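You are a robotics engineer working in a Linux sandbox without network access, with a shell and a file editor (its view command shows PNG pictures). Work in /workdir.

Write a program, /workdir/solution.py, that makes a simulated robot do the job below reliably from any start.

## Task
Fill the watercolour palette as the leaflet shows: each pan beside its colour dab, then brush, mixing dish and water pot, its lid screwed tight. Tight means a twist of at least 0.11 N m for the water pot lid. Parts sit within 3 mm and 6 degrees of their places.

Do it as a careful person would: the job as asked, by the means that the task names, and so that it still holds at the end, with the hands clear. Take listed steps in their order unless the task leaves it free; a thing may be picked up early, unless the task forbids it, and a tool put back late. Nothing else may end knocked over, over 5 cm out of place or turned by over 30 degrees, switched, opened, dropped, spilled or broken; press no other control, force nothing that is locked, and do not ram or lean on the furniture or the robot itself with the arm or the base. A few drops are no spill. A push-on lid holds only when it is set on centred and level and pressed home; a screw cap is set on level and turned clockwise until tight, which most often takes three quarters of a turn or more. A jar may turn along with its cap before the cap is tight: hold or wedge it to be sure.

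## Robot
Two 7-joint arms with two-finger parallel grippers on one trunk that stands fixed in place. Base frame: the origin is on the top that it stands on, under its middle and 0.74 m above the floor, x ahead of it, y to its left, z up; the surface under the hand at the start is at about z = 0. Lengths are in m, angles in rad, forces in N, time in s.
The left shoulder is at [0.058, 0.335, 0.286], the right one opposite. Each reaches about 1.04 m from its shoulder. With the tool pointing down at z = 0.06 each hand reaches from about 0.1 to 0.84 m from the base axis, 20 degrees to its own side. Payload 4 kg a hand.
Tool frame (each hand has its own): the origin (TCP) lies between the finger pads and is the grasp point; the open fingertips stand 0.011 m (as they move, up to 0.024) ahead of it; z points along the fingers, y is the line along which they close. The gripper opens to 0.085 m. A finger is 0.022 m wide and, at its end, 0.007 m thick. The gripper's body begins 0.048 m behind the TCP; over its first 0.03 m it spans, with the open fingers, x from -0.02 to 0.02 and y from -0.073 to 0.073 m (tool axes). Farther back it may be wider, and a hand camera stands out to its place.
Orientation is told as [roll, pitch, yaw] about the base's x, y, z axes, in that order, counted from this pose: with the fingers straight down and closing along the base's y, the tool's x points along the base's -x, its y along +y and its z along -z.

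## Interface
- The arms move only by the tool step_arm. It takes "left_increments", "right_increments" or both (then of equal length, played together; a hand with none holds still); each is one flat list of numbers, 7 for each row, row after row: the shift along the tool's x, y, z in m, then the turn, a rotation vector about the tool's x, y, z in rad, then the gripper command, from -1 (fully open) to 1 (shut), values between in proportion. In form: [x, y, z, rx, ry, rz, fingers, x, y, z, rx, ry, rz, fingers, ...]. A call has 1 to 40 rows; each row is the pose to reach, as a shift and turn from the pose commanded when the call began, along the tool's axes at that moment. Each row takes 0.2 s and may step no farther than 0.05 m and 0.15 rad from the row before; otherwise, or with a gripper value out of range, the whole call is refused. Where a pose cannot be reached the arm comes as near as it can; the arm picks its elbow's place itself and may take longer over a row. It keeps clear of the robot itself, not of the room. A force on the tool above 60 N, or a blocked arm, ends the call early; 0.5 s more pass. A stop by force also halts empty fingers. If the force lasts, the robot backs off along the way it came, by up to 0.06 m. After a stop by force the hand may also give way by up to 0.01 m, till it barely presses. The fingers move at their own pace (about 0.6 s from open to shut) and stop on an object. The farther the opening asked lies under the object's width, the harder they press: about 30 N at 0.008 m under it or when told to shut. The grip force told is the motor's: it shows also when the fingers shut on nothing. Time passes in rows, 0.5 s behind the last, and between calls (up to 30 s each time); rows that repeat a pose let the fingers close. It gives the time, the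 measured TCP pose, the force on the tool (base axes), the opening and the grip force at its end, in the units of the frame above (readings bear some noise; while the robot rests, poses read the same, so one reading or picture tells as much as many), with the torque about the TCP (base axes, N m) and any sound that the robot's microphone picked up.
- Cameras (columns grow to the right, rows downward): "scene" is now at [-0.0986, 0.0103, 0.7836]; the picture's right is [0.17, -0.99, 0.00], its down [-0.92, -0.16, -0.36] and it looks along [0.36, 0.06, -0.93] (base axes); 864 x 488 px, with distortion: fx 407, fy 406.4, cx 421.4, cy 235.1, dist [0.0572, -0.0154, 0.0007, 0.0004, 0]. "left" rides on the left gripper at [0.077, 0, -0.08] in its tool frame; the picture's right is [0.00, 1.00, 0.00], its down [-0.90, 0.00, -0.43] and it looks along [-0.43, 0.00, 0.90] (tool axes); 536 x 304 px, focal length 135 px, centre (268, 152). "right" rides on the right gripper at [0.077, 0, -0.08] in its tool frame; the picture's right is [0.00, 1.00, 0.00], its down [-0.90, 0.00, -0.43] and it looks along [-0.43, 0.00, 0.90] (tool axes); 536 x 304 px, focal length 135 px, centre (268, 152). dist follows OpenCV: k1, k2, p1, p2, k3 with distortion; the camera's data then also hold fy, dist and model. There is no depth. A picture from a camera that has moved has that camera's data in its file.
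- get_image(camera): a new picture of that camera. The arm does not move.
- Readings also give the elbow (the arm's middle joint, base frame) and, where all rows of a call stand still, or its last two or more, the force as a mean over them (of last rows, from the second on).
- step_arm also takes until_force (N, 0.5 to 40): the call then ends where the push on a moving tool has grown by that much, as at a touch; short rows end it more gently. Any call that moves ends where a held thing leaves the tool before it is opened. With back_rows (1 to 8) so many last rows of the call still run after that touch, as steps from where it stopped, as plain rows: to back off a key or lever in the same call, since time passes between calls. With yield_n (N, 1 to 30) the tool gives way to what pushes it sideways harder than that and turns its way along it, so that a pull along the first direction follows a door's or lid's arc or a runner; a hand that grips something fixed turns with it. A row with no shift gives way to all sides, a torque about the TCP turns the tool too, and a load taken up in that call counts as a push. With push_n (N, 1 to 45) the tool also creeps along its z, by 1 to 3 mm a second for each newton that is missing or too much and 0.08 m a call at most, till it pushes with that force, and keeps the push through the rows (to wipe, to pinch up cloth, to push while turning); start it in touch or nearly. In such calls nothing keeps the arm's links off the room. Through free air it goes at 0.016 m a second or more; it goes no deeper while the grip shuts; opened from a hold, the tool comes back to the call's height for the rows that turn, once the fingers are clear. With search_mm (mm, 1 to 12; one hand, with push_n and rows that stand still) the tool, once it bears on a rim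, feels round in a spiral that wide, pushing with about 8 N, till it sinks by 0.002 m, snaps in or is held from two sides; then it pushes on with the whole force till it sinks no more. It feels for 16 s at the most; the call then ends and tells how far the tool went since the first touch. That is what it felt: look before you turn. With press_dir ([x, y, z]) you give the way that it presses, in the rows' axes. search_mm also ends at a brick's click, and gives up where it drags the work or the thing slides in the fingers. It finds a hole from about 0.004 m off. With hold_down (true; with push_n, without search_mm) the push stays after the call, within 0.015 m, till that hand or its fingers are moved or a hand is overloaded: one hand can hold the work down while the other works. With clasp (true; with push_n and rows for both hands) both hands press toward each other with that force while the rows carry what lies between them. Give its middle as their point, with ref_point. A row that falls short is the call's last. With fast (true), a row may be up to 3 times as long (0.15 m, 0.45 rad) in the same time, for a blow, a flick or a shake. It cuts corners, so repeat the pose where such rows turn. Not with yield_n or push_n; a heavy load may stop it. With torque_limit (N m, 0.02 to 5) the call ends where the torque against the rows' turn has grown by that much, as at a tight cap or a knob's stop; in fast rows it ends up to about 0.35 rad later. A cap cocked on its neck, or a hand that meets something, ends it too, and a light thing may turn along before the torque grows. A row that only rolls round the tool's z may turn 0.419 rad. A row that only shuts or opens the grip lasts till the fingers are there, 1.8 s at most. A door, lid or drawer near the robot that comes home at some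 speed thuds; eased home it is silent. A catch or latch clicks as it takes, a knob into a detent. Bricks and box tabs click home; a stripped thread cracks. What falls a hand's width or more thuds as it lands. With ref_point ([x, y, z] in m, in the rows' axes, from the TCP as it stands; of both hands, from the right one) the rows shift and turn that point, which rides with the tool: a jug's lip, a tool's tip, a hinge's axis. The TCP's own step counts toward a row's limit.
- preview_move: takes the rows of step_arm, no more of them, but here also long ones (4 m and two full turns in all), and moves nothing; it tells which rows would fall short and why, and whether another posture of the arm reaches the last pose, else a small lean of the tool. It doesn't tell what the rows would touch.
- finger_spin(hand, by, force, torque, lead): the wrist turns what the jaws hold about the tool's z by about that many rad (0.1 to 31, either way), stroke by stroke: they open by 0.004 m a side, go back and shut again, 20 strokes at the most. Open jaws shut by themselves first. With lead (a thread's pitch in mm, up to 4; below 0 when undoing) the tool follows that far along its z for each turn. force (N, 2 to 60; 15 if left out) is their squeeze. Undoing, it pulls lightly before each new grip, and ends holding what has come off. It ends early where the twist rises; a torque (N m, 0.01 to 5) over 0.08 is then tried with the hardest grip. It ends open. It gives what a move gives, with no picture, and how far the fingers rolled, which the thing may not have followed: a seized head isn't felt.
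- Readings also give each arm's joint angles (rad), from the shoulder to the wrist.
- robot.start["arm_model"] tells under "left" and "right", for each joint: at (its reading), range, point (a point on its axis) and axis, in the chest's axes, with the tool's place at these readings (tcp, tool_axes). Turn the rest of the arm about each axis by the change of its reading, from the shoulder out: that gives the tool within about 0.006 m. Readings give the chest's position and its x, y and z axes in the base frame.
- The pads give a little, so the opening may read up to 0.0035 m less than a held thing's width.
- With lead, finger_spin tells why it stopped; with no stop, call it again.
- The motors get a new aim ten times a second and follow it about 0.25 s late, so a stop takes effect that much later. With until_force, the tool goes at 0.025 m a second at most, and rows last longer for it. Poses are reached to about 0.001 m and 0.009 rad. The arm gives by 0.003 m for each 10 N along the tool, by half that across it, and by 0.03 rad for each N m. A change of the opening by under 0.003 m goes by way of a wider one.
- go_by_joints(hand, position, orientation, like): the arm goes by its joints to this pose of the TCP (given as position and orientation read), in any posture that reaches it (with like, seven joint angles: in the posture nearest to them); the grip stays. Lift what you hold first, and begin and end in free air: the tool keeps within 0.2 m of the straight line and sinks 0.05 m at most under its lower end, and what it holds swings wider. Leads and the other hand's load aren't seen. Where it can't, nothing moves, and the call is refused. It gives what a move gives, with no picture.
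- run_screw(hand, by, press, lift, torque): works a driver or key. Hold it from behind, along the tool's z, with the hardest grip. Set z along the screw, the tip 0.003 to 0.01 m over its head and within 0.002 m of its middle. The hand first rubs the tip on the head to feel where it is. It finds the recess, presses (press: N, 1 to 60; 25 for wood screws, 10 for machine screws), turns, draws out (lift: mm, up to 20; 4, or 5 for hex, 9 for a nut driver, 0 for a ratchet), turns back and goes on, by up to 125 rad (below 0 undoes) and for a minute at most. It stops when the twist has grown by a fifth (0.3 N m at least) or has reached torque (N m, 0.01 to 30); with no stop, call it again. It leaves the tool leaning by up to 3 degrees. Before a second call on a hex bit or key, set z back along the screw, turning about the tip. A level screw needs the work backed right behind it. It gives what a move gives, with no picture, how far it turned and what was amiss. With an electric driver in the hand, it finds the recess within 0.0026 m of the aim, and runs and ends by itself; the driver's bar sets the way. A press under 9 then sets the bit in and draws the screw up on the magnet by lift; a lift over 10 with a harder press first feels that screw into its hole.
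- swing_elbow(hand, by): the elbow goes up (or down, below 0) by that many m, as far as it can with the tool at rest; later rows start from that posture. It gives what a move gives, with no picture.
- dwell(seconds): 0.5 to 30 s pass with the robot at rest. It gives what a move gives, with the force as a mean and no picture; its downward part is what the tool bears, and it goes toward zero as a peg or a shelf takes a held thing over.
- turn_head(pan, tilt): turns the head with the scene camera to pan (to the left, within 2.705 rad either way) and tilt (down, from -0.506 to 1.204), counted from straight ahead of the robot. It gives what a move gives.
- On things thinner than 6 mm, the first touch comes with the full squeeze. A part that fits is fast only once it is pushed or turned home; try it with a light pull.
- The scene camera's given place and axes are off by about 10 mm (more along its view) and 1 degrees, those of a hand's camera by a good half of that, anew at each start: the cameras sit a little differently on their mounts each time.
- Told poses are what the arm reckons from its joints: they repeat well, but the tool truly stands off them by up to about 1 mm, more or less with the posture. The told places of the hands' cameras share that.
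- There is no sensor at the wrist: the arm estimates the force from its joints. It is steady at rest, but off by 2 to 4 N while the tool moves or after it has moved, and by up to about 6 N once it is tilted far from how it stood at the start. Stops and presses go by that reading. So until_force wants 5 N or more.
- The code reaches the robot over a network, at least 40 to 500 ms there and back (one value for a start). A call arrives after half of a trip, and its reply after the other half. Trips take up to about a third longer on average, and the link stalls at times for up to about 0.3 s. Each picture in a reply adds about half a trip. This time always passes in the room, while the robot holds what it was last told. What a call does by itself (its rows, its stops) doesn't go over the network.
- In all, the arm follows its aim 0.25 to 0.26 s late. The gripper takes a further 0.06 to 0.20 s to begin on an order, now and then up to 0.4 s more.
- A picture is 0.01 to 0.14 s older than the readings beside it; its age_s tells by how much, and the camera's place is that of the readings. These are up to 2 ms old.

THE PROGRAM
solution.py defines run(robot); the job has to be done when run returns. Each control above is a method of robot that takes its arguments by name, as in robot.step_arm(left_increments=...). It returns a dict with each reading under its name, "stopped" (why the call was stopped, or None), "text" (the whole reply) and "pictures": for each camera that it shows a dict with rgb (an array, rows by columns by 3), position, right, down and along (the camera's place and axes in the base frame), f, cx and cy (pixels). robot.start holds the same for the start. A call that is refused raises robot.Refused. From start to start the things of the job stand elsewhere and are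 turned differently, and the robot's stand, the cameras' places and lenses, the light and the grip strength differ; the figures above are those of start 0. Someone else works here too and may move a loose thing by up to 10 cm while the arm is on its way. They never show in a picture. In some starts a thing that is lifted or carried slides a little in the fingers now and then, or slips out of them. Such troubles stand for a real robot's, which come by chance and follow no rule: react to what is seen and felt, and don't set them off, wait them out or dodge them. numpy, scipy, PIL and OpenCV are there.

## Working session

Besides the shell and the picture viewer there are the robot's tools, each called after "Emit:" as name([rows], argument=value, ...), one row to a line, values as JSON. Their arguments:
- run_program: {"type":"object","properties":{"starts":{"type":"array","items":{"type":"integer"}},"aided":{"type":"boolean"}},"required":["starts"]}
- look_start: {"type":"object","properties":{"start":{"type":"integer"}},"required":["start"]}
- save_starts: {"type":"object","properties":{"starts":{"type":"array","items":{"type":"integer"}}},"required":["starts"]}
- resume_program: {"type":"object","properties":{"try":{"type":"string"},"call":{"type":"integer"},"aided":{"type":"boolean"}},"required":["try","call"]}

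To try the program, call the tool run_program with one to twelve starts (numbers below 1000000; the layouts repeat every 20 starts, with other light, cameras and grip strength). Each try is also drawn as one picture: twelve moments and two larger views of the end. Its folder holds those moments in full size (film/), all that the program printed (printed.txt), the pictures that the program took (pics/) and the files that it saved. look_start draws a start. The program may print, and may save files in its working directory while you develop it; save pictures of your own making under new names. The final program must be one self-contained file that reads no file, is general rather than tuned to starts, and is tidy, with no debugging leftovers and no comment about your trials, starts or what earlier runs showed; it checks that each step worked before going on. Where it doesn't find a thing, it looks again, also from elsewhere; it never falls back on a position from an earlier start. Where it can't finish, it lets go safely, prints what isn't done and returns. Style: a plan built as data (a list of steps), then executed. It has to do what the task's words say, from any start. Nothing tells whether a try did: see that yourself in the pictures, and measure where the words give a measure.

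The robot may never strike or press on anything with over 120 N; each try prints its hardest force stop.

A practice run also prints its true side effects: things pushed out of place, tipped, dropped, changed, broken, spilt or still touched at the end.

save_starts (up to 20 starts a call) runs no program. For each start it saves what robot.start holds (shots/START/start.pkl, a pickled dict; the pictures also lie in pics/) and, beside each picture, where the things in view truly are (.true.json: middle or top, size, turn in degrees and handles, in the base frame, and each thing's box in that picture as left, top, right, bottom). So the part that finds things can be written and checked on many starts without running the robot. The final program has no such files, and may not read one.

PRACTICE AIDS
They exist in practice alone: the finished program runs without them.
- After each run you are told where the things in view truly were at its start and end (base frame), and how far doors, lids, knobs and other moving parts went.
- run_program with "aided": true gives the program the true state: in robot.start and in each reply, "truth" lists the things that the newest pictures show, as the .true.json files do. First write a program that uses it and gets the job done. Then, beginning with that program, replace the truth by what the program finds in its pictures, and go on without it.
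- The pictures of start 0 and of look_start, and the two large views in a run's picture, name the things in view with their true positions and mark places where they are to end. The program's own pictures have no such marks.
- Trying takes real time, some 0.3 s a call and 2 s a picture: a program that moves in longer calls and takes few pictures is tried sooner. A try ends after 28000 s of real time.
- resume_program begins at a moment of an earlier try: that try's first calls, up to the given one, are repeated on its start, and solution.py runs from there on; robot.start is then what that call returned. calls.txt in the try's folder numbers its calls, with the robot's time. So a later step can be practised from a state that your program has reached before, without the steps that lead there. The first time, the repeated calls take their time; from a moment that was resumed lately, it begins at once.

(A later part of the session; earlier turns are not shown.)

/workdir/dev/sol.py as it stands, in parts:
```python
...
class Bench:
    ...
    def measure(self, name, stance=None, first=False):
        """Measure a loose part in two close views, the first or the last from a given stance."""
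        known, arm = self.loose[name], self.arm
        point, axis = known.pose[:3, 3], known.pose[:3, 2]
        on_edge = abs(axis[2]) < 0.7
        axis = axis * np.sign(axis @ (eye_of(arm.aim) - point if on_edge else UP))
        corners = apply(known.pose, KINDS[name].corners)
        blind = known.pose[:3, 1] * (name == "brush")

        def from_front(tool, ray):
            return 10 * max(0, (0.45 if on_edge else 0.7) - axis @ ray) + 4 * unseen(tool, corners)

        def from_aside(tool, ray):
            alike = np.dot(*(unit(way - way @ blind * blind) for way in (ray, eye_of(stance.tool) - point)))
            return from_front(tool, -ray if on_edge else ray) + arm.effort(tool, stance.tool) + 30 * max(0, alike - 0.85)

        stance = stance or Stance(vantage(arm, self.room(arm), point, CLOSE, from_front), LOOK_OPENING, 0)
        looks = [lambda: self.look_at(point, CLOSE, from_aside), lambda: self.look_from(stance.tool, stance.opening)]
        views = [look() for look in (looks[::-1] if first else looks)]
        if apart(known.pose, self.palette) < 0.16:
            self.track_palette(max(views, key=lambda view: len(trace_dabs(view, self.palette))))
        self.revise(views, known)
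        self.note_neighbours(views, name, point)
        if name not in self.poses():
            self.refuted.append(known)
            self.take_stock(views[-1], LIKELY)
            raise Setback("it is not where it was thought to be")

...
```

```bash
cd /workdir && grep -v '^ *$' runs/018_start30/printed.txt | sed -n '/DROP yellow/,$p' | sed 's/it is not where it was thought to be/gone/' | tr -s ' ' | cut -c1-130 | head -60
```

```text
 [79 188s] DROP yellow [369.9 215.9 57.5] y127 t0.3
put yellow: dropped
 [85 203s] measure yellow [402.9 241.2 11.2] y123 t170.9 c0.21 white | err [-0.1 0.2 -0.8] y11 true t180
 [85 203s] measure green [367.9 234.6 11.5] y-70 t0.4 c0.03 | err [-0.1 0.6 -0.5] y0 true t0
 [85 203s] measure grey [402.9 241.2 11.2] y123 t170.9 c0.21 white | err [-0.1 0.2 -0.8] y11 true t180
 [85 203s] stock 5.5 MISSING yellow
put yellow: gone
 [89 213s] stock 5.5 MISSING yellow
 [91 221s] stock 5.5 MISSING yellow
 [95 232s] stock 5.5 MISSING yellow
 [100 248s] stock 5.5 MISSING yellow
 [104 260s] stock 5.5 MISSING yellow
 [107 266s] stock 5.5 yellow(354,386)5.1 MISSING
 [111 272s] measure yellow [354.7 386. 11.4] y-18 t179.3 c0.15 white | err [-0.3 0. -0.6] y-27 true t0
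 [111 272s] measure grey [354.8 385.9 11.1] y-171 t0.7 c0.02 | err [-0.2 -0.1 -0.9] y0 true t0
 [111 272s] stock 5.5 MISSING yellow
put yellow: gone
 [115 279s] stock 5.5 yellow(404,241)4.6 MISSING
 [119 291s] measure yellow [403.5 241.6 12.2] y-16 t176.6 c0.39 white | err [0.5 0.6 0.2] y-38 true t180
 [119 291s] measure green [367.7 234.5 11.6] y-70 t1.1 c0.04 | err [-0.3 0.5 -0.4] y0 true t0
 [119 291s] measure grey [403.5 241.6 12.2] y-16 t176.6 c0.39 white | err [0.5 0.6 0.2] y-38 true t180
 [119 291s] stock 5.5 MISSING yellow
put yellow: gone
 [123 300s] stock 5.5 MISSING yellow
 [125 307s] stock 5.5 MISSING yellow
 [129 318s] stock 5.5 MISSING yellow
 [134 334s] stock 5.5 MISSING yellow
 [138 345s] stock 5.5 MISSING yellow
 [141 351s] stock 5.5 MISSING yellow
 [144 358s] stock 5.5 MISSING yellow
 [148 369s] stock 5.5 MISSING yellow
 [151 377s] stock 5.5 MISSING yellow
 [154 385s] stock 5.5 MISSING yellow
 [156 389s] stock 5.5 MISSING yellow
 [159 395s] stock 5.5 MISSING yellow
 [164 409s] stock 5.5 MISSING yellow
 [164 409s] stock 7 MISSING yellow
 [164 409s] stock 7 MISSING yellow
 [164 409s] stock 7 MISSING yellow
 [164 409s] stock 7 MISSING yellow
 [164 409s] stock 7 MISSING yellow
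 [164 409s] stock 7 MISSING yellow
 [164 409s] stock 7 MISSING yellow
 [164 409s] stock 7 MISSING yellow
 [164 409s] stock 7 MISSING yellow
 [164 409s] stock 7 MISSING yellow
 [164 409s] stock 7 MISSING yellow
 [164 409s] stock 7 MISSING yellow
 [164 409s] stock 7 MISSING yellow
 [164 409s] stock 8.5 MISSING yellow
 [164 409s] stock 8.5 MISSING yellow
 [164 409s] stock 8.5 yellow(243,84)7.3 MISSING
 [168 422s] measure yellow NONE at [243.4 84.2 33. ] y-92 t89.9| err [-97.6 -37.8 9. ] y-2 true t0
 [168 422s] stock 5.5 MISSING yellow
 [168 422s] stock 8.5 MISSING yellow
 [168 422s] stock 8.5 yellow(252,-65)7.5 MISSING
 [172 433s] measure yellow NONE at [252.4 -64.5 33. ] y168 t90.2| err [103.4 30.5 27. ] y-1 true t0
 [172 433s] stock 5.5 MISSING yellow
 [172 433s] stock 8.5 MISSING yellow
 [172 433s] stock 8.5 MISSING yellow
```

```bash
cd /workdir; ls; ls dev; wc -l dev/p[0-9]*.py; cat dev/build.sh; cat dev/x_drop.py
```

```text
__pycache__
dev
pics
runs
shots
solution.py
start0
ba.pkl
ba0.py
ba1.py
ba2.py
base.py
build.sh
dbg.py
e1.py
e2.py
e3.py
e4.py
e5.py
e6.py
e7.py
ed.py
geo.py
geo2.py
heads.pkl
lg.py
mk_heads.py
mk_old.py
mk_set.py
mont.py
odd.sh
old.py
p1_geometry.py
p2_things.py
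p3_vision.py
p4_parts.py
p5_room.py
p6_arm.py
p7_plan.py
p8_bench.py
p9_job.py
pc.py
press.py
py
rs.py
scenes.pkl
show.py
sol.py
t34.py
t_board.py
t_br.py
t_br2.py
t_col.py
t_cov.py
t_det.py
t_fit.py
t_h.py
t_h2.py
t_hand.py
t_old.py
t_old2.py
t_old3.py
t_pal.py
t_plan.py
t_room.py
t_route.py
t_set.py
t_v.py
t_wr.py
t_x.py
v_br.py
v_d.py
v_d2.py
viz.py
x_drop.py
x_flip.py
   96 dev/p1_geometry.py
  119 dev/p2_things.py
  201 dev/p3_vision.py
  356 dev/p4_parts.py
  188 dev/p5_room.py
  204 dev/p6_arm.py
  162 dev/p7_plan.py
  322 dev/p8_bench.py
  332 dev/p9_job.py
 1980 total
#!/bin/sh
cd /workdir/dev; cat p[0-9]*.py > sol.py; cp sol.py ../solution.py
[ "$1" = dbg ] && cat dbg.py >> ../solution.py
python3 -m py_compile ../solution.py; wc -l ../solution.py

import random as _rnd
_follow = Arm.follow; _DROPPED = set()
def _follow2(s, poses, stride=0.045, **o):
    poses = list(poses); load = _J.load
    if load and s is _J.arm and len(poses) > 6 and not o and load.name not in _DROPPED:
        _DROPPED.add(load.name); rnd = _rnd.Random(int(_R.t * 10) + _R.n)
        if rnd.random() < (0.3 if load.name in PAINTS else 0.6):
            k = rnd.randint(4, len(poses) - 1)
            if k > 14: _follow(s, poses[:k - 8], stride); poses = poses[k - 8:]; k = 8
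            rows = s.rows(poses[:k], stride)
            for row in rows[-2:]: row[6] = 1 - 2 * (load.width + 0.005) / FULL_OPENING
            s.read(s.robot.step_arm(**{s.name + "_increments": [float(x) for r in rows for x in r]})); s.aim = s.pose
            _follow(s, [s.aim] * 3); _p('DROP', load.name, _fmt(s.aim @ load.pose))
            return "dropped"
    return _follow(s, poses, stride, **o)
Arm.follow = _follow2
ATTEMPTS = 20
```

```bash
cd /workdir; cat dev/p8*.py
```

```text
# ---------------------------------------------------------------- keeping track of things

POST = [Solid(frame(), (0.064, 0.064, 0.03), True, 0.02),
        Solid(frame((0.005, 0, 0)), (0.07, 0.03, 0.1), berth=0.02),
        rod(np.zeros(3), np.array([-0.09, 0, 0.5]), 0.035)]
TABLE = Solid(frame((0, 0, -0.5)), (2, 2, 0.501))
LIKELY = 5.5
LOOKOUTS = np.r_[lattice([0.08], [0.47, 0.2, -0.2, -0.47], [0]), lattice([0.27, 0.5], [0.4, -0.2, -0.5], [0]),
                 lattice([0.2, 0.42], [0.1], [0])]


class Bench:
    """What is known about the things on the table, and the ways to find out more."""

    def __init__(self, robot):
        self.robot = robot
        self.arms = [Arm(robot, "left", 1), Arm(robot, "right", -1)]
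        self.head = Camera()
        self.palette = None
        self.boards, self.fixtures = [], []
        self.loose, self.placed = {}, set()
        self.refuted = []
        self.tight = False

    def place_of(self, name):
        return self.palette @ PLACES[name]

    def poses(self):
        return {**{name: guess.pose for name, guess in self.loose.items()},
                **{name: self.place_of(name) for name in self.placed}}

    def ground(self, point):
        """The height of the palette, board or table under a point."""
        for pose, corners in [(self.palette, TRAY), *((board, BOARD) for board in self.boards)]:
            local = (point[:2] - pose[:2, 3]) @ pose[:2, :2]
            if min(*(corners[0, :2] - local), *(local - corners[2, :2])) > 0.004:
                return corners[0, 2]
        return 0.0

    def possible(self, kind, pose):
        """Whether a part could lie at this pose."""
        floor = FLOOR if self.ground(pose[:3, 3]) == FLOOR else 0
        return (-0.004 < kind.bottom(levelled(pose)) - floor < 0.04
                and Room(POST + self.fixtures).distances(pose[None, :3, 3]).min() > -0.003)

    def sits(self, found):
        """Whether a measured part is in its place."""
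        kind = KINDS[found.name]
        off = inverse(self.place_of(found.name)) @ found.pose
        turn = 0 if kind.round else abs(wrap(yaw_of(off) * kind.symmetry)) / kind.symmetry
        proud = apply(off, kind.corners * (1, 1, 0))[:, 2].max()
        aside, above = (0.002, 0.0038) if kind is BRUSH else (0.0024, 0.0025)
        return (np.hypot(*off[:2, 3]) < aside and proud < above and turn < 0.1 and tilt_of(off) < 0.2
                and (kind is not LID or self.tight))

    def sits_as_well(self, views, found):
        """Whether a part that is measured just off its place fits the views no worse when put there."""
        place = self.place_of(found.name)
        if apart(found.pose, place) > 0.005 or tilt_of(found.pose) > TIPPED:
            return False
        pose, matched = fit_part(views, found.name, place, spread(0.0007, 0.0002, 0.005, 0.02), 1)
        return 1 - matched < found.cost + 0.04 and self.sits(Guess(found.name, pose, 0))

    def room(self, arm=None, without=None, boards=True):
        """Everything that an arm has to keep clear of."""
        solids = [TABLE, *POST, *self.fixtures]
        solids += [] if self.palette is None else palette_solids(self.palette)
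        solids += [s for board in self.boards if boards for s in board_solids(board)]
        solids += [s for other in self.arms for s in other.solids(other is not arm)]
        solids += [s for name, pose in self.poses().items() if name != without for s in part_solids(name, pose)]
        return Room(solids)

    def travel(self, arm, tool, opening=None):
        arm.travel(tool, self.room(arm), opening)

    def park(self, *arms):
        for arm in arms:
            if steps_between(arm.aim, arm.home, 0.02) > 1:
                self.travel(arm, arm.home, LOOK_OPENING)
                arm.untangle()

    def use(self, arm):
        self.park(*(other for other in self.arms if other is not arm or other.tangled()))
        self.arm = arm

    def nearest_arm(self, point):
        def cost(arm):
            distance = np.linalg.norm(point[:2] - arm.shoulder[:2])
            return max(0, 0.3 - distance, 3 * (distance - 0.52)) + 0.1 * (arm is not self.arm)

        return min(self.arms, key=cost)

    def look_from(self, tool, opening=LOOK_OPENING):
        self.travel(self.arm, tool, opening)
        return self.arm.look()

    def look_at(self, point, offsets, wish=lambda tool, ray: 0):
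        return self.look_from(vantage(self.arm, self.room(self.arm), point, offsets, wish))

    def overview(self, pan=0.0, tilt=1.15):
        self.park(*self.arms)
        self.robot.turn_head(pan=pan, tilt=tilt)
        return View(self.robot.get_image(camera="scene")["pictures"]["scene"], self.head)

    def survey(self):
        """Find the palette, calibrate all cameras on it and list what lies around it."""
        view = self.sight_palette()
        sightings = [(view, trace_dabs(view, self.palette))]
        fit_camera(self.head, sightings, self.palette, True)
        self.note_fixtures(view)
        for arm in reversed(self.arms):
            self.calibrate(arm)
        self.head.mount = fit_mount(sightings, self.palette, True)[0]
        view = self.overview()
        again = spot_palette(view)
        if again is not None and apart(again, self.palette) > 0.012:
            raise Setback("the palette has moved")
        self.head.colours = self.arm.camera.colours
        self.note_fixtures(view)
        self.take_stock(view, LIKELY)

    def sight_palette(self):
        for pan in (0.0, 0.5, -0.5):
            view = self.overview(pan)
            palette = spot_palette(view)
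            if palette is not None and len(trace_dabs(view, palette)) >= 3:
                self.palette = palette
                return view
        raise Setback("the palette is not to be seen")

    def note_fixtures(self, view):
        leaflet = find_leaflet(view, self.palette)
        self.boards = find_boards(view)
        self.fixtures = [Solid(frame(point), (0.016, 0.016, 0.05), True, 0.015) for point in find_clutter(view)]
        self.fixtures += wall_solids(find_wall(view, self.palette)) + ([] if leaflet is None else leaflet_solids(leaflet))

    def calibrate(self, arm):
        """Learn a hand camera's mount from views of the dabs with the hand turned all ways."""
        self.use(arm)
        sightings = []
        twists = arm.side * np.array([-2.0, -1.0, 0.0, 1.0, 2.0, 1.5, 0.5, -0.5, -1.5])
        for twist, spot in zip(twists, itertools.cycle((0, 2, 0, 3, 0))):
            try:
                view = self.look_at(apply(self.palette, UP * FLOOR), CLOSE[spot::len(IN_SIGHT)][1:],
                                    lambda tool, ray: 3 * abs(arm.twist(tool) - twist))
            except Setback:
                continue
            rough = spot_palette(view, self.palette[:2, 3], 0.12)
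            dabs = {} if rough is None else trace_dabs(view, rough)
            if len(dabs) < 3:
                continue
            if fit_mount(sightings + [(view, dabs)], rough)[2] > 0.6:
                sightings = []
            sightings.append((view, dabs))
            arm.camera.mount, self.palette, _ = fit_mount(sightings, rough)
            sightings = [(view, trace_dabs(view, self.palette) or dabs) for view, dabs in sightings]
            if len(sightings) == 5:
                self.palette = fit_camera(arm.camera, sightings, self.palette)
                return
        raise Setback(f"the {arm.name} camera's views of the palette do not agree")

    def track_palette(self, view):
        """Update the palette's pose from a view; tells whether it was seen."""
        palette = fit_palette(view, self.palette, 2)
        if palette is None:
            rough = spot_palette(view, self.palette[:2, 3], 0.13)
            palette = None if rough is None else fit_palette(view, rough, 5)
        if palette is not None:
            self.palette = palette
        return palette is not None

    def find_palette(self):
        """Look for the palette's dabs from above it, or else with the head."""
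        view = self.look_at(self.palette[:3, 3], FAR, lambda tool, ray: 4 * unseen(tool, apply(self.palette, DABS)))
        if not self.track_palette(view):
            self.sight_palette()
            raise Setback("the palette has moved")

    def doubt(self, guess):
        """What speaks against a guess beyond its looks."""
        def colour(guess):
            return KINDS[guess.name].face(guess.pose).colour or guess.name

        point = guess.pose[:3, 3]
        misses = [apart(miss.pose, guess.pose) < 0.015 for miss in self.refuted if colour(miss) == colour(guess)]
        levels = {self.ground(beside) for beside in point + ring(0.03, 0, 8)}
        unpropped = 0.2 < tilt_of(guess.pose) < 1 and levels in ({0}, {BOARD_TOP})
        like_a_cell = colour(guess) in ("white", "grey") and self.ground(point) == FLOOR
        by_fixture = Room(POST + self.fixtures).distances(point[None]).min() < 0.012
        doubt = 2.5 * sum(misses) + 2 * unpropped + 3 * like_a_cell + 1.5 * by_fixture
        return doubt + (colour(guess) == "white") * (1.2 + min(len(misses), 2) + 2 * (point[0] < 0.1))

    def take_stock(self, view, limit, names=KINDS):
        """Note the likely places of the parts that are unaccounted for."""
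        room, guesses = self.room(None if view.camera is self.head else self.arm), []
        for name in [name for name in names if name not in self.poses()]:
            some = [guess for guess in guess_poses(view, name, self.ground) if guess.cost + self.doubt(guess) < limit
                    and not room.hides(view.pose[:3, 3], guess.pose[:3, 3] + UP * 0.005, 0.03)]
            for guess in some[:4]:
                pose, matched = fit_part([view], name, guess.pose, spread(0.003, 0.001, 0.03, 0.2), 2)
                odd = view.camera is not self.head and KINDS[name].face(pose).rimmed and paint_in([view], pose) != name
                guesses.append(Guess(name, pose, guess.cost + self.doubt(guess) + 5 * (1 - matched) + 2 * odd))
        for guess in sorted(guesses, key=lambda g: g.cost):
            rivals = [self.loose[name].cost if name in self.loose else 0 for name in self.overlapping(guess)]
            if guess.name not in self.loose and all(2 * guess.cost + 1 - rival < limit for rival in rivals):
                if guess.cost < limit:
                    self.loose[guess.name] = guess

    def overlapping(self, guess):
        """The other parts that are thought to be at the very place of this one."""
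        return [name for name, pose in self.poses().items()
                if name != guess.name and np.linalg.norm((pose - guess.pose)[:3, 3] * (1, 1, 1.5)) < 0.016]

    def search(self, name):
        """Look for a part, with the head and then with the hands."""
        def views():
            view = self.overview()
            self.note_fixtures(view)
            yield view
            for point in LOOKOUTS:
                self.use(self.nearest_arm(point))
                with contextlib.suppress(Setback):
                    yield self.look_at(point, FAR)

        seen = []
        for view in views():
            seen.append(view)
            self.take_stock(view, LIKELY)
            if name in self.loose:
                return
        for limit, view in itertools.product((7, 8.5, 11), seen):
            self.take_stock(view, limit, [name])
            if name in self.loose:
                self.use(self.nearest_arm(self.loose[name].pose[:3, 3]))
                with contextlib.suppress(Setback):
                    return self.measure(name, first=True)
                self.loose.pop(name, None)
        self.refuted.clear()
        raise Setback("it is not to be seen")

    def measure(self, name, stance=None, first=False):
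        """Measure a loose part in two close views, the first or the last from a given stance."""
        known, arm = self.loose[name], self.arm
        point, axis = known.pose[:3, 3], known.pose[:3, 2]
        on_edge = abs(axis[2]) < 0.7
        axis = axis * np.sign(axis @ (eye_of(arm.aim) - point if on_edge else UP))
        corners = apply(known.pose, KINDS[name].corners)
        blind = known.pose[:3, 1] * (name == "brush")

        def from_front(tool, ray):
            return 10 * max(0, (0.45 if on_edge else 0.7) - axis @ ray) + 4 * unseen(tool, corners)

        def from_aside(tool, ray):
            alike = np.dot(*(unit(way - way @ blind * blind) for way in (ray, eye_of(stance.tool) - point)))
            return from_front(tool, -ray if on_edge else ray) + arm.effort(tool, stance.tool) + 30 * max(0, alike - 0.85)

        stance = stance or Stance(vantage(arm, self.room(arm), point, CLOSE, from_front), LOOK_OPENING, 0)
        looks = [lambda: self.look_at(point, CLOSE, from_aside), lambda: self.look_from(stance.tool, stance.opening)]
        views = [look() for look in (looks[::-1] if first else looks)]
        if apart(known.pose, self.palette) < 0.16:
            self.track_palette(max(views, key=lambda view: len(trace_dabs(view, self.palette))))
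        self.revise(views, known)
        self.note_neighbours(views, name, point)
        if name not in self.poses():
            self.refuted.append(known)
            self.take_stock(views[-1], LIKELY)
            raise Setback("it is not where it was thought to be")

    def revise(self, views, known):
        """Put what close views show in the place of a guess."""
        found = measure_part(views, known, self.ground, self.possible)
        if self.loose.get(known.name) is known:
            del self.loose[known.name]
        if found and found.name in PAINTS:
            if PAN.face(found.pose).colour:
                found.pose = paint_side(views, found.pose)
            else:
                found.name = paint_in(views, found.pose)
        if found is None or found.name in self.placed:
            return
        for name in self.overlapping(found):
            self.loose.pop(name, None)
        if self.sits(found) or self.sits_as_well(views, found):
            self.loose.pop(found.name, None)
            self.placed.add(found.name)
        else:
            self.loose[found.name] = settle(views, found, self.ground)

    def note_neighbours(self, views, name, point):
        for other in [other for other in KINDS if other not in self.placed | {name}]:
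            known = self.loose.get(other)
            if known and np.linalg.norm(known.pose[:3, 3] - point) < 0.07:
                if all(in_sight(view, other, known.pose) for view in views):
                    self.revise(views, known)
                if not self.overlapping(known) and any(
                        g.cost < 4 for view in views for g in guess_poses(view, other, self.ground, point, 0.08)):
                    self.loose.setdefault(other, known)
            else:
                for guess in guess_poses(views[-1], other, self.ground, point, 0.07)[:1]:
                    if guess.cost + self.doubt(guess) < 2.5 and not KINDS[other].face(guess.pose).colour:
                        self.revise(views, guess)

    def free_spots(self, name, near, arm):
        """Level, free spots for a part, those near a point and handy for an arm first."""
        radius = np.hypot(*KINDS[name].half[:2]) + 0.01
        spots = lattice(np.arange(0.14, 0.46, 0.015), np.arange(-0.36, 0.36, 0.015), [0])
        space = self.room(self.arm, name, boards=False).distances(spots + UP * 0.01)[1:].min(0)
        for board in self.boards:
            beyond = (abs(apply(inverse(board), spots)) - BOARD[0])[:, :2].max(1)
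            spots[beyond < 0, 2] = BOARD_TOP
            space = np.minimum(space, abs(beyond))
        reach = np.linalg.norm(spots[:, :2] - arm.shoulder[:2], axis=1)
        costs = (np.linalg.norm(spots - near, axis=1) - 8 * np.minimum(space, radius + 0.025)
                 + 5 * np.maximum(abs(reach - 0.43) - 0.13, 0) + 5 * np.maximum(0.19 - np.hypot(*spots.T[:2]), 0))
        chosen = []
        for index in np.argsort(costs):
            if space[index] > min(radius, 0.04) and all(np.linalg.norm(spots[index] - c) > 0.08 for c in chosen):
                chosen.append(spots[index])
        return chosen
```

```bash
cd /workdir; cat dev/p9*.py
```

```text
# ---------------------------------------------------------------- the job

HOVER = 0.045
SQUEEZE = 0.007
DRAWN_IN = 0.0008
MOST_SLIDE = 0.008
VAGUE = 20
LID_PITCH = 0.0022
LID_TRAVEL = 0.0033
LID_TORQUE = 0.25
LEAST_THREAD = 3.5
ATTEMPTS = 20

# The middle pan of each three goes in first: the brush's cradles leave room to grip it only by its sides.
PLAN = [
    ("survey",),
    *(("put", name) for name in ("orange", "yellow", "red", "purple", "pink", "blue",
                                 "green", "teal", "ochre", "grey", "brown", "black")),
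    ("inspect", *PAINTS),
    ("put", "brush"),
    ("put", "dish"),
    ("put", "pot"),
    ("put", "lid"),
    ("inspect", "dish", "lid"),
    ("inspect", *PAINTS, "brush"),
    ("withdraw",),
]


@dataclass(eq=False)
class Load:
    """A part in the fingers, with its pose in the tool's frame."""
    name: str
    pose: np.ndarray
    width: float


class Job(Bench):
    """The steps of the plan."""

    def __init__(self, robot):
        super().__init__(robot)
        self.load = None
        self.staged = set()
        self.threaded = 0

    def put(self, name):
        """Bring a part to its place, by way of a free spot where no single grip will do."""
        for _ in range(4):
            try:
                if name not in self.placed:
                    self.transfer(name)
            except Cramped:
                self.make_room(name)
                raise
        if name not in self.placed:
            raise Setback("it does not sit in its place")
        for arm in self.arms:
            arm.spoilt.clear()

    def make_room(self, name):
        """Move the nearest loose part away from this one and its place; with none near, look round anew."""
        ends = [self.place_of(name), self.poses().get(name, self.place_of(name))]
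        gaps = {other: min(apart(self.loose[other].pose, end) for end in ends) for other in self.loose if other != name}
        if min(gaps.values(), default=np.inf) < 0.07:
            self.transfer(min(gaps, key=gaps.get), aside=True)
        else:
            self.note_fixtures(self.overview())

    def inspect(self, *names):
        """Look the parts over from two sides, and put back any that is out of its place."""
        self.use(self.nearest_arm(self.palette[:3, 3]))
        corners = np.concatenate([apply(self.place_of(name), oblong(*KINDS[name].half)) for name in names])

        def from_side(side, tool, ray):
            return 6 * abs(ray @ self.palette[:3, 1] - side) + 10 * max(0, 0.85 - ray[2]) + 30 * unseen(tool, corners)

        views = [self.look_at((corners.min(0) + corners.max(0)) / 2, CLOSE, functools.partial(from_side, side))
                 for side in (0.38, -0.38)]
        if not any(self.track_palette(view) for view in reversed(views)):
            self.find_palette()
        for name in [name for name in names if name in self.placed]:
            self.placed.remove(name)
            expected = Guess(name, self.place_of(name), 0)
            self.revise(views, expected)
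            if name not in self.poses():
                self.loose[name] = expected
        for name in names:
            self.put(name)

    def withdraw(self):
        self.park(*self.arms)

    def recover(self):
        """Get the hand free and empty after a setback."""
        arm = self.arm
        if arm.aim[2, 3] < TRAVEL_HEIGHT:
            arm.follow([drawn_back(arm.aim, 0.035)])
        if self.load and self.holding():
            self.set_aside()
        elif self.load:
            name, point = self.load.name, (arm.aim @ self.load.pose)[:3, 3]
            self.loose[name] = Guess(name, flat(*point[:2], self.ground(point) + KINDS[name].half[2]), VAGUE)
            self.load = None

    def plan(self, name, aside, boards=True):
        """The best transfer of a loose part: to its place, or else to a free spot."""
        kind, pose = KINDS[name], self.loose[name].pose
        rooms = {arm: self.room(arm, name, boards) for arm in self.arms}
        poses, places = kind.equals(pose), kind.equals(self.place_of(name))
        fitting = [grip for grip in grips_of(kind) if kind is not LID or np.allclose(grip.tool[:2, 2:], 0)]
        direct = None if aside or tilt_of(pose) > TIPPED else plan_transfer(rooms, fitting, poses, places, True)
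        if direct and direct.grip.cost < 1.7 and direct.cost < 3:
            return direct
        ideal = plan_transfer(rooms, fitting, [raised(place, 0.04) for place in places], places, True)
        if direct and (name in self.staged or ideal is None):
            return direct
        if ideal is None:
            raise Cramped("there is no room for the fingers at its place")
        spots = self.free_spots(name, pose[:3, 3], ideal.arm)
        transfer = plan_detour(rooms, kind, pose, spots[:6], ideal.grip) or direct
        if transfer is None and not boards:
            raise Cramped("there is no room to grip it")
        return transfer or self.plan(name, aside, boards=False)  # the fingers can feel for a board's edge

    def transfer(self, name, aside=False):
        if name not in self.loose:
            self.search(name)
        transfer = self.approach(name, aside)
        if transfer is None:
            return
        if name == "lid" and self.tight:
            return self.reseat_pot()
        self.grasp(name, transfer)
        if name == "lid" and self.threaded and apart(self.arm.pose, self.place_of(name)) < 0.006:
            self.screw()
        else:
            self.arm.move(drawn_back(self.arm.aim, 0.025), stride=0.02)
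            if not transfer.final:
                return self.set_down(transfer.place)
            if not self.insert(transfer.place):
                return self.set_aside()
        self.measure(name, Stance(self.arm.aim, LOOK_OPENING, 0), first=True)

    def reseat_pot(self):
        """Set the pot in again where its tight lid shows it to be out of its place."""
        self.placed.discard("pot")
        self.loose["pot"] = Guess("pot", self.loose.pop("lid").pose @ inverse(PLACES["lid"]) @ PLACES["pot"], VAGUE)
        self.put("pot")
        self.placed.add("lid")

    def approach(self, name, aside):
        """Measure a part and stand over it; gives the transfer to make, or None if it is in place."""
        for _ in range(3):
            known, transfer = self.loose[name], None
            tipped = tilt_of(known.pose) > TIPPED
            if not tipped and known.cost < VAGUE and apart(known.pose, self.place_of(name)) > 0.002:
                with contextlib.suppress(Setback):
                    transfer = self.plan(name, aside)
            self.use(transfer.arm if transfer else self.nearest_arm(known.pose[:3, 3]))
            hover = transfer and Stance(drawn_back(transfer.pick.tool, HOVER), transfer.pick.opening + 0.008, 0)
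            self.measure(name, hover, first=not hover)
            if name in self.placed:
                return None
            if tilt_of(self.loose[name].pose) > TIPPED:
                if tipped:
                    break
            else:
                transfer = self.plan(name, aside)
                if transfer.arm is self.arm and self.arm.effort(self.arm.aim, transfer.pick.tool) < 0.2:
                    return transfer
        return self.plan(name, aside)

    def holding(self):
        return -0.004 < self.arm.gap - self.load.width < 0.003

    def grasp(self, name, transfer):
        arm, pick = transfer.arm, transfer.pick
        self.use(arm)
        arm.travel(drawn_back(pick.tool, 0.025), self.room(arm, name), pick.opening)
        if arm.feel(pick.tool) or steps_between(arm.pose, pick.tool, 0.0025) > 1:
            arm.spoilt.append(pick.tool)
            raise Setback("the fingers met something on the way down")
        arm.set_opening(transfer.grip.width - SQUEEZE)
        x, _, z = (inverse(arm.pose) @ pick.tool @ inverse(transfer.grip.tool))[:3, 3]
        pose = inverse(transfer.grip.tool)
        self.load = Load(name, frame((x, pose[1, 3], z - DRAWN_IN), pose[:3, :3]), transfer.grip.width)
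        if not self.holding():
            self.load = None
            arm.spoilt.append(pick.tool)
            arm.set_opening(pick.opening)
            raise Setback("the fingers did not close on it")
        del self.loose[name]
        self.refuted.clear()

    def travel(self, arm, tool, opening=None):
        """Move a hand to a pose; one that holds a part keeps its grip."""
        if self.load is None or arm is not self.arm:
            return super().travel(arm, tool, opening)
        corners = apply(self.load.pose, KINDS[self.load.name].corners)
        arm.travel(tool, self.room(arm), load=np.r_[corners, along_sides(corners, 3)])
        if not self.holding():
            raise Setback("it slipped out of the fingers")

    def release(self, opening, pose):
        """Let go of the load, which is then taken to lie at the given pose."""
        self.arm.set_opening(opening)
        self.loose[self.load.name] = Guess(self.load.name, pose, 0)
        self.load = None
        self.arm.move(drawn_back(self.arm.aim, HOVER), stride=0.02)

    def set_down(self, place):
        arm, load = self.arm, self.load
        self.travel(arm, raised(place.tool, 0.02))
        self.staged.add(load.name)
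        arm.feel(raised(place.tool, -0.009))
        self.release(place.opening + 0.004, arm.pose @ load.pose)

    def set_aside(self):
        """Put the load on the handiest free spot, to be gripped anew."""
        arm, load = self.arm, self.load
        rests = [frame(), frame(turn=levelled(arm.aim @ load.pose)[:3, :3])]
        for rest, spot in itertools.product(rests, self.free_spots(load.name, arm.aim[:3, 3], arm)):
            tools = [goal @ inverse(load.pose) for goal in resting(KINDS[load.name], spot, rest)]
            place = best_stance(arm, self.room(arm), [raised(tool, 0.003) for tool in tools],
                                load.width, RELEASE_PLAYS, arm.aim)
            if place:
                return self.set_down(place)
        return self.set_down(Stance(raised(arm.aim, 0.03 - arm.aim[2, 3]), load.width + RELEASE_PLAYS[0], 0))

    def insert(self, place):
        """Set the load in its place; gives False, still holding it, if it needs a new grip."""
        arm, load = self.arm, self.load
        seat = inverse(self.palette) @ place.tool @ load.pose
        seat = min(KINDS[load.name].equals(PLACES[load.name]), key=lambda pose: steps_between(pose, seat, 1))
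        for looked in (False, True):
            self.travel(arm, raised(self.palette @ seat @ inverse(load.pose), 0.025))
            view = arm.look()
            pose = measure_load(view, load)
            if pose is None:
                return False
            if not self.track_palette(view) and not looked:
                self.find_palette()
                continue
            tool = self.palette @ seat @ inverse(pose)
            if apart(tool, arm.pose) < 0.006:
                break
        else:
            self.travel(arm, raised(tool, 0.025))
        if load.name == "lid":
            tool = raised(tool, LID_TRAVEL)
        if not self.lower(tool):
            return False
        if load.name == "lid":
            self.threaded = 0
            self.screw()
        else:
            self.release(place.opening, self.palette @ seat)
        return True

    def lower(self, tool):
        """Lower the load by touch, feeling to the sides if it rests on a rim; tells whether it got down."""
        arm, sinks = self.arm, KINDS[self.load.name].sinks

        def height_at(shift):
            aim = frame(apply(flat(0, 0, 0, yaw_of(tool @ DOWN)), (*shift, 0))) @ tool
            if not arm.feel(raised(aim, sinks + 0.008)):
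                arm.feel(raised(aim, -0.002))
            if not self.holding():
                raise Setback("it slipped out of the fingers")
            return arm.pose[2, 3] - tool[2, 3]

        heights = {}
        for shift in ((0, 0), (0.0015, 0), (-0.0015, 0), (0, 0.0015), (0, -0.0015), (0.003, 0), (-0.003, 0)):
            heights[shift] = height_at(shift)
            if heights[shift] < 0.56 * sinks:
                return True
            arm.move(raised(arm.aim, sinks + 0.002))
        shift = min(heights, key=lambda shift: heights[shift] + 0.5 * np.hypot(*shift))
        return self.load.name != "lid" and heights[shift] < MOST_SLIDE and height_at(shift) < MOST_SLIDE

    def screw(self):
        """Turn the lid on the pot until it is tight, backing it off if it binds early, and let go."""
        arm, self.load = self.arm, None
        self.loose["lid"] = Guess("lid", self.place_of("lid"), 0)
        for _ in range(3):
            rolled, why = arm.spin(12, force=15, torque=LID_TORQUE, lead=1000 * LID_PITCH)
            self.threaded += rolled
            self.tight = "torque asked" in why and self.threaded > LEAST_THREAD
            if self.tight:
                break
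            if self.threaded < LEAST_THREAD:
                arm.spin(-self.threaded - 1, force=30)
                self.threaded = 0
        arm.move(drawn_back(arm.aim, HOVER), stride=0.02)


def measure_load(view, load):
    """The pose of a held part in the tool's frame; None if it has slid far in the fingers.

    One view cannot tell a shift along the tool's x from one along its z, so each gets half the blame.
    The brush shows neither: it is checked once it lies in its cradles.
    """
    if load.name == "brush":
        return load.pose
    pose, matched = fit_part([view], load.name, view.tool @ load.pose,
                             np.array([0.003, 0.0004, 0.0003, 0.02, 0.04, 0.02]), 4, held=True)
    shift = (inverse(view.tool) @ pose - load.pose)[0, 3]
    if matched < 0.3 or abs(shift) > 0.005:
        return None
    return frame(np.clip(shift, -0.0012, 0.0012) * np.array([0.55, 0, 0.55])) @ load.pose


def run(robot):
    job = Job(robot)
    troubles = (Setback, robot.Refused, ValueError, cv2.error)  # the last two: a picture that upsets a fit
    for index, (action, *things) in enumerate(PLAN):
        for attempt in range(ATTEMPTS):
            try:
                if attempt:
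                    job.recover()
                getattr(job, action)(*things)
                break
            except troubles as trouble:
                print(f"{action} {' '.join(things)}: {trouble}")
        else:
            with contextlib.suppress(*troubles):
                job.recover()
                job.withdraw()
            print("Not done:", "; ".join(" ".join(step) for step in PLAN[index:]))
            return
    print("The palette is filled and the lid is tight.")
```

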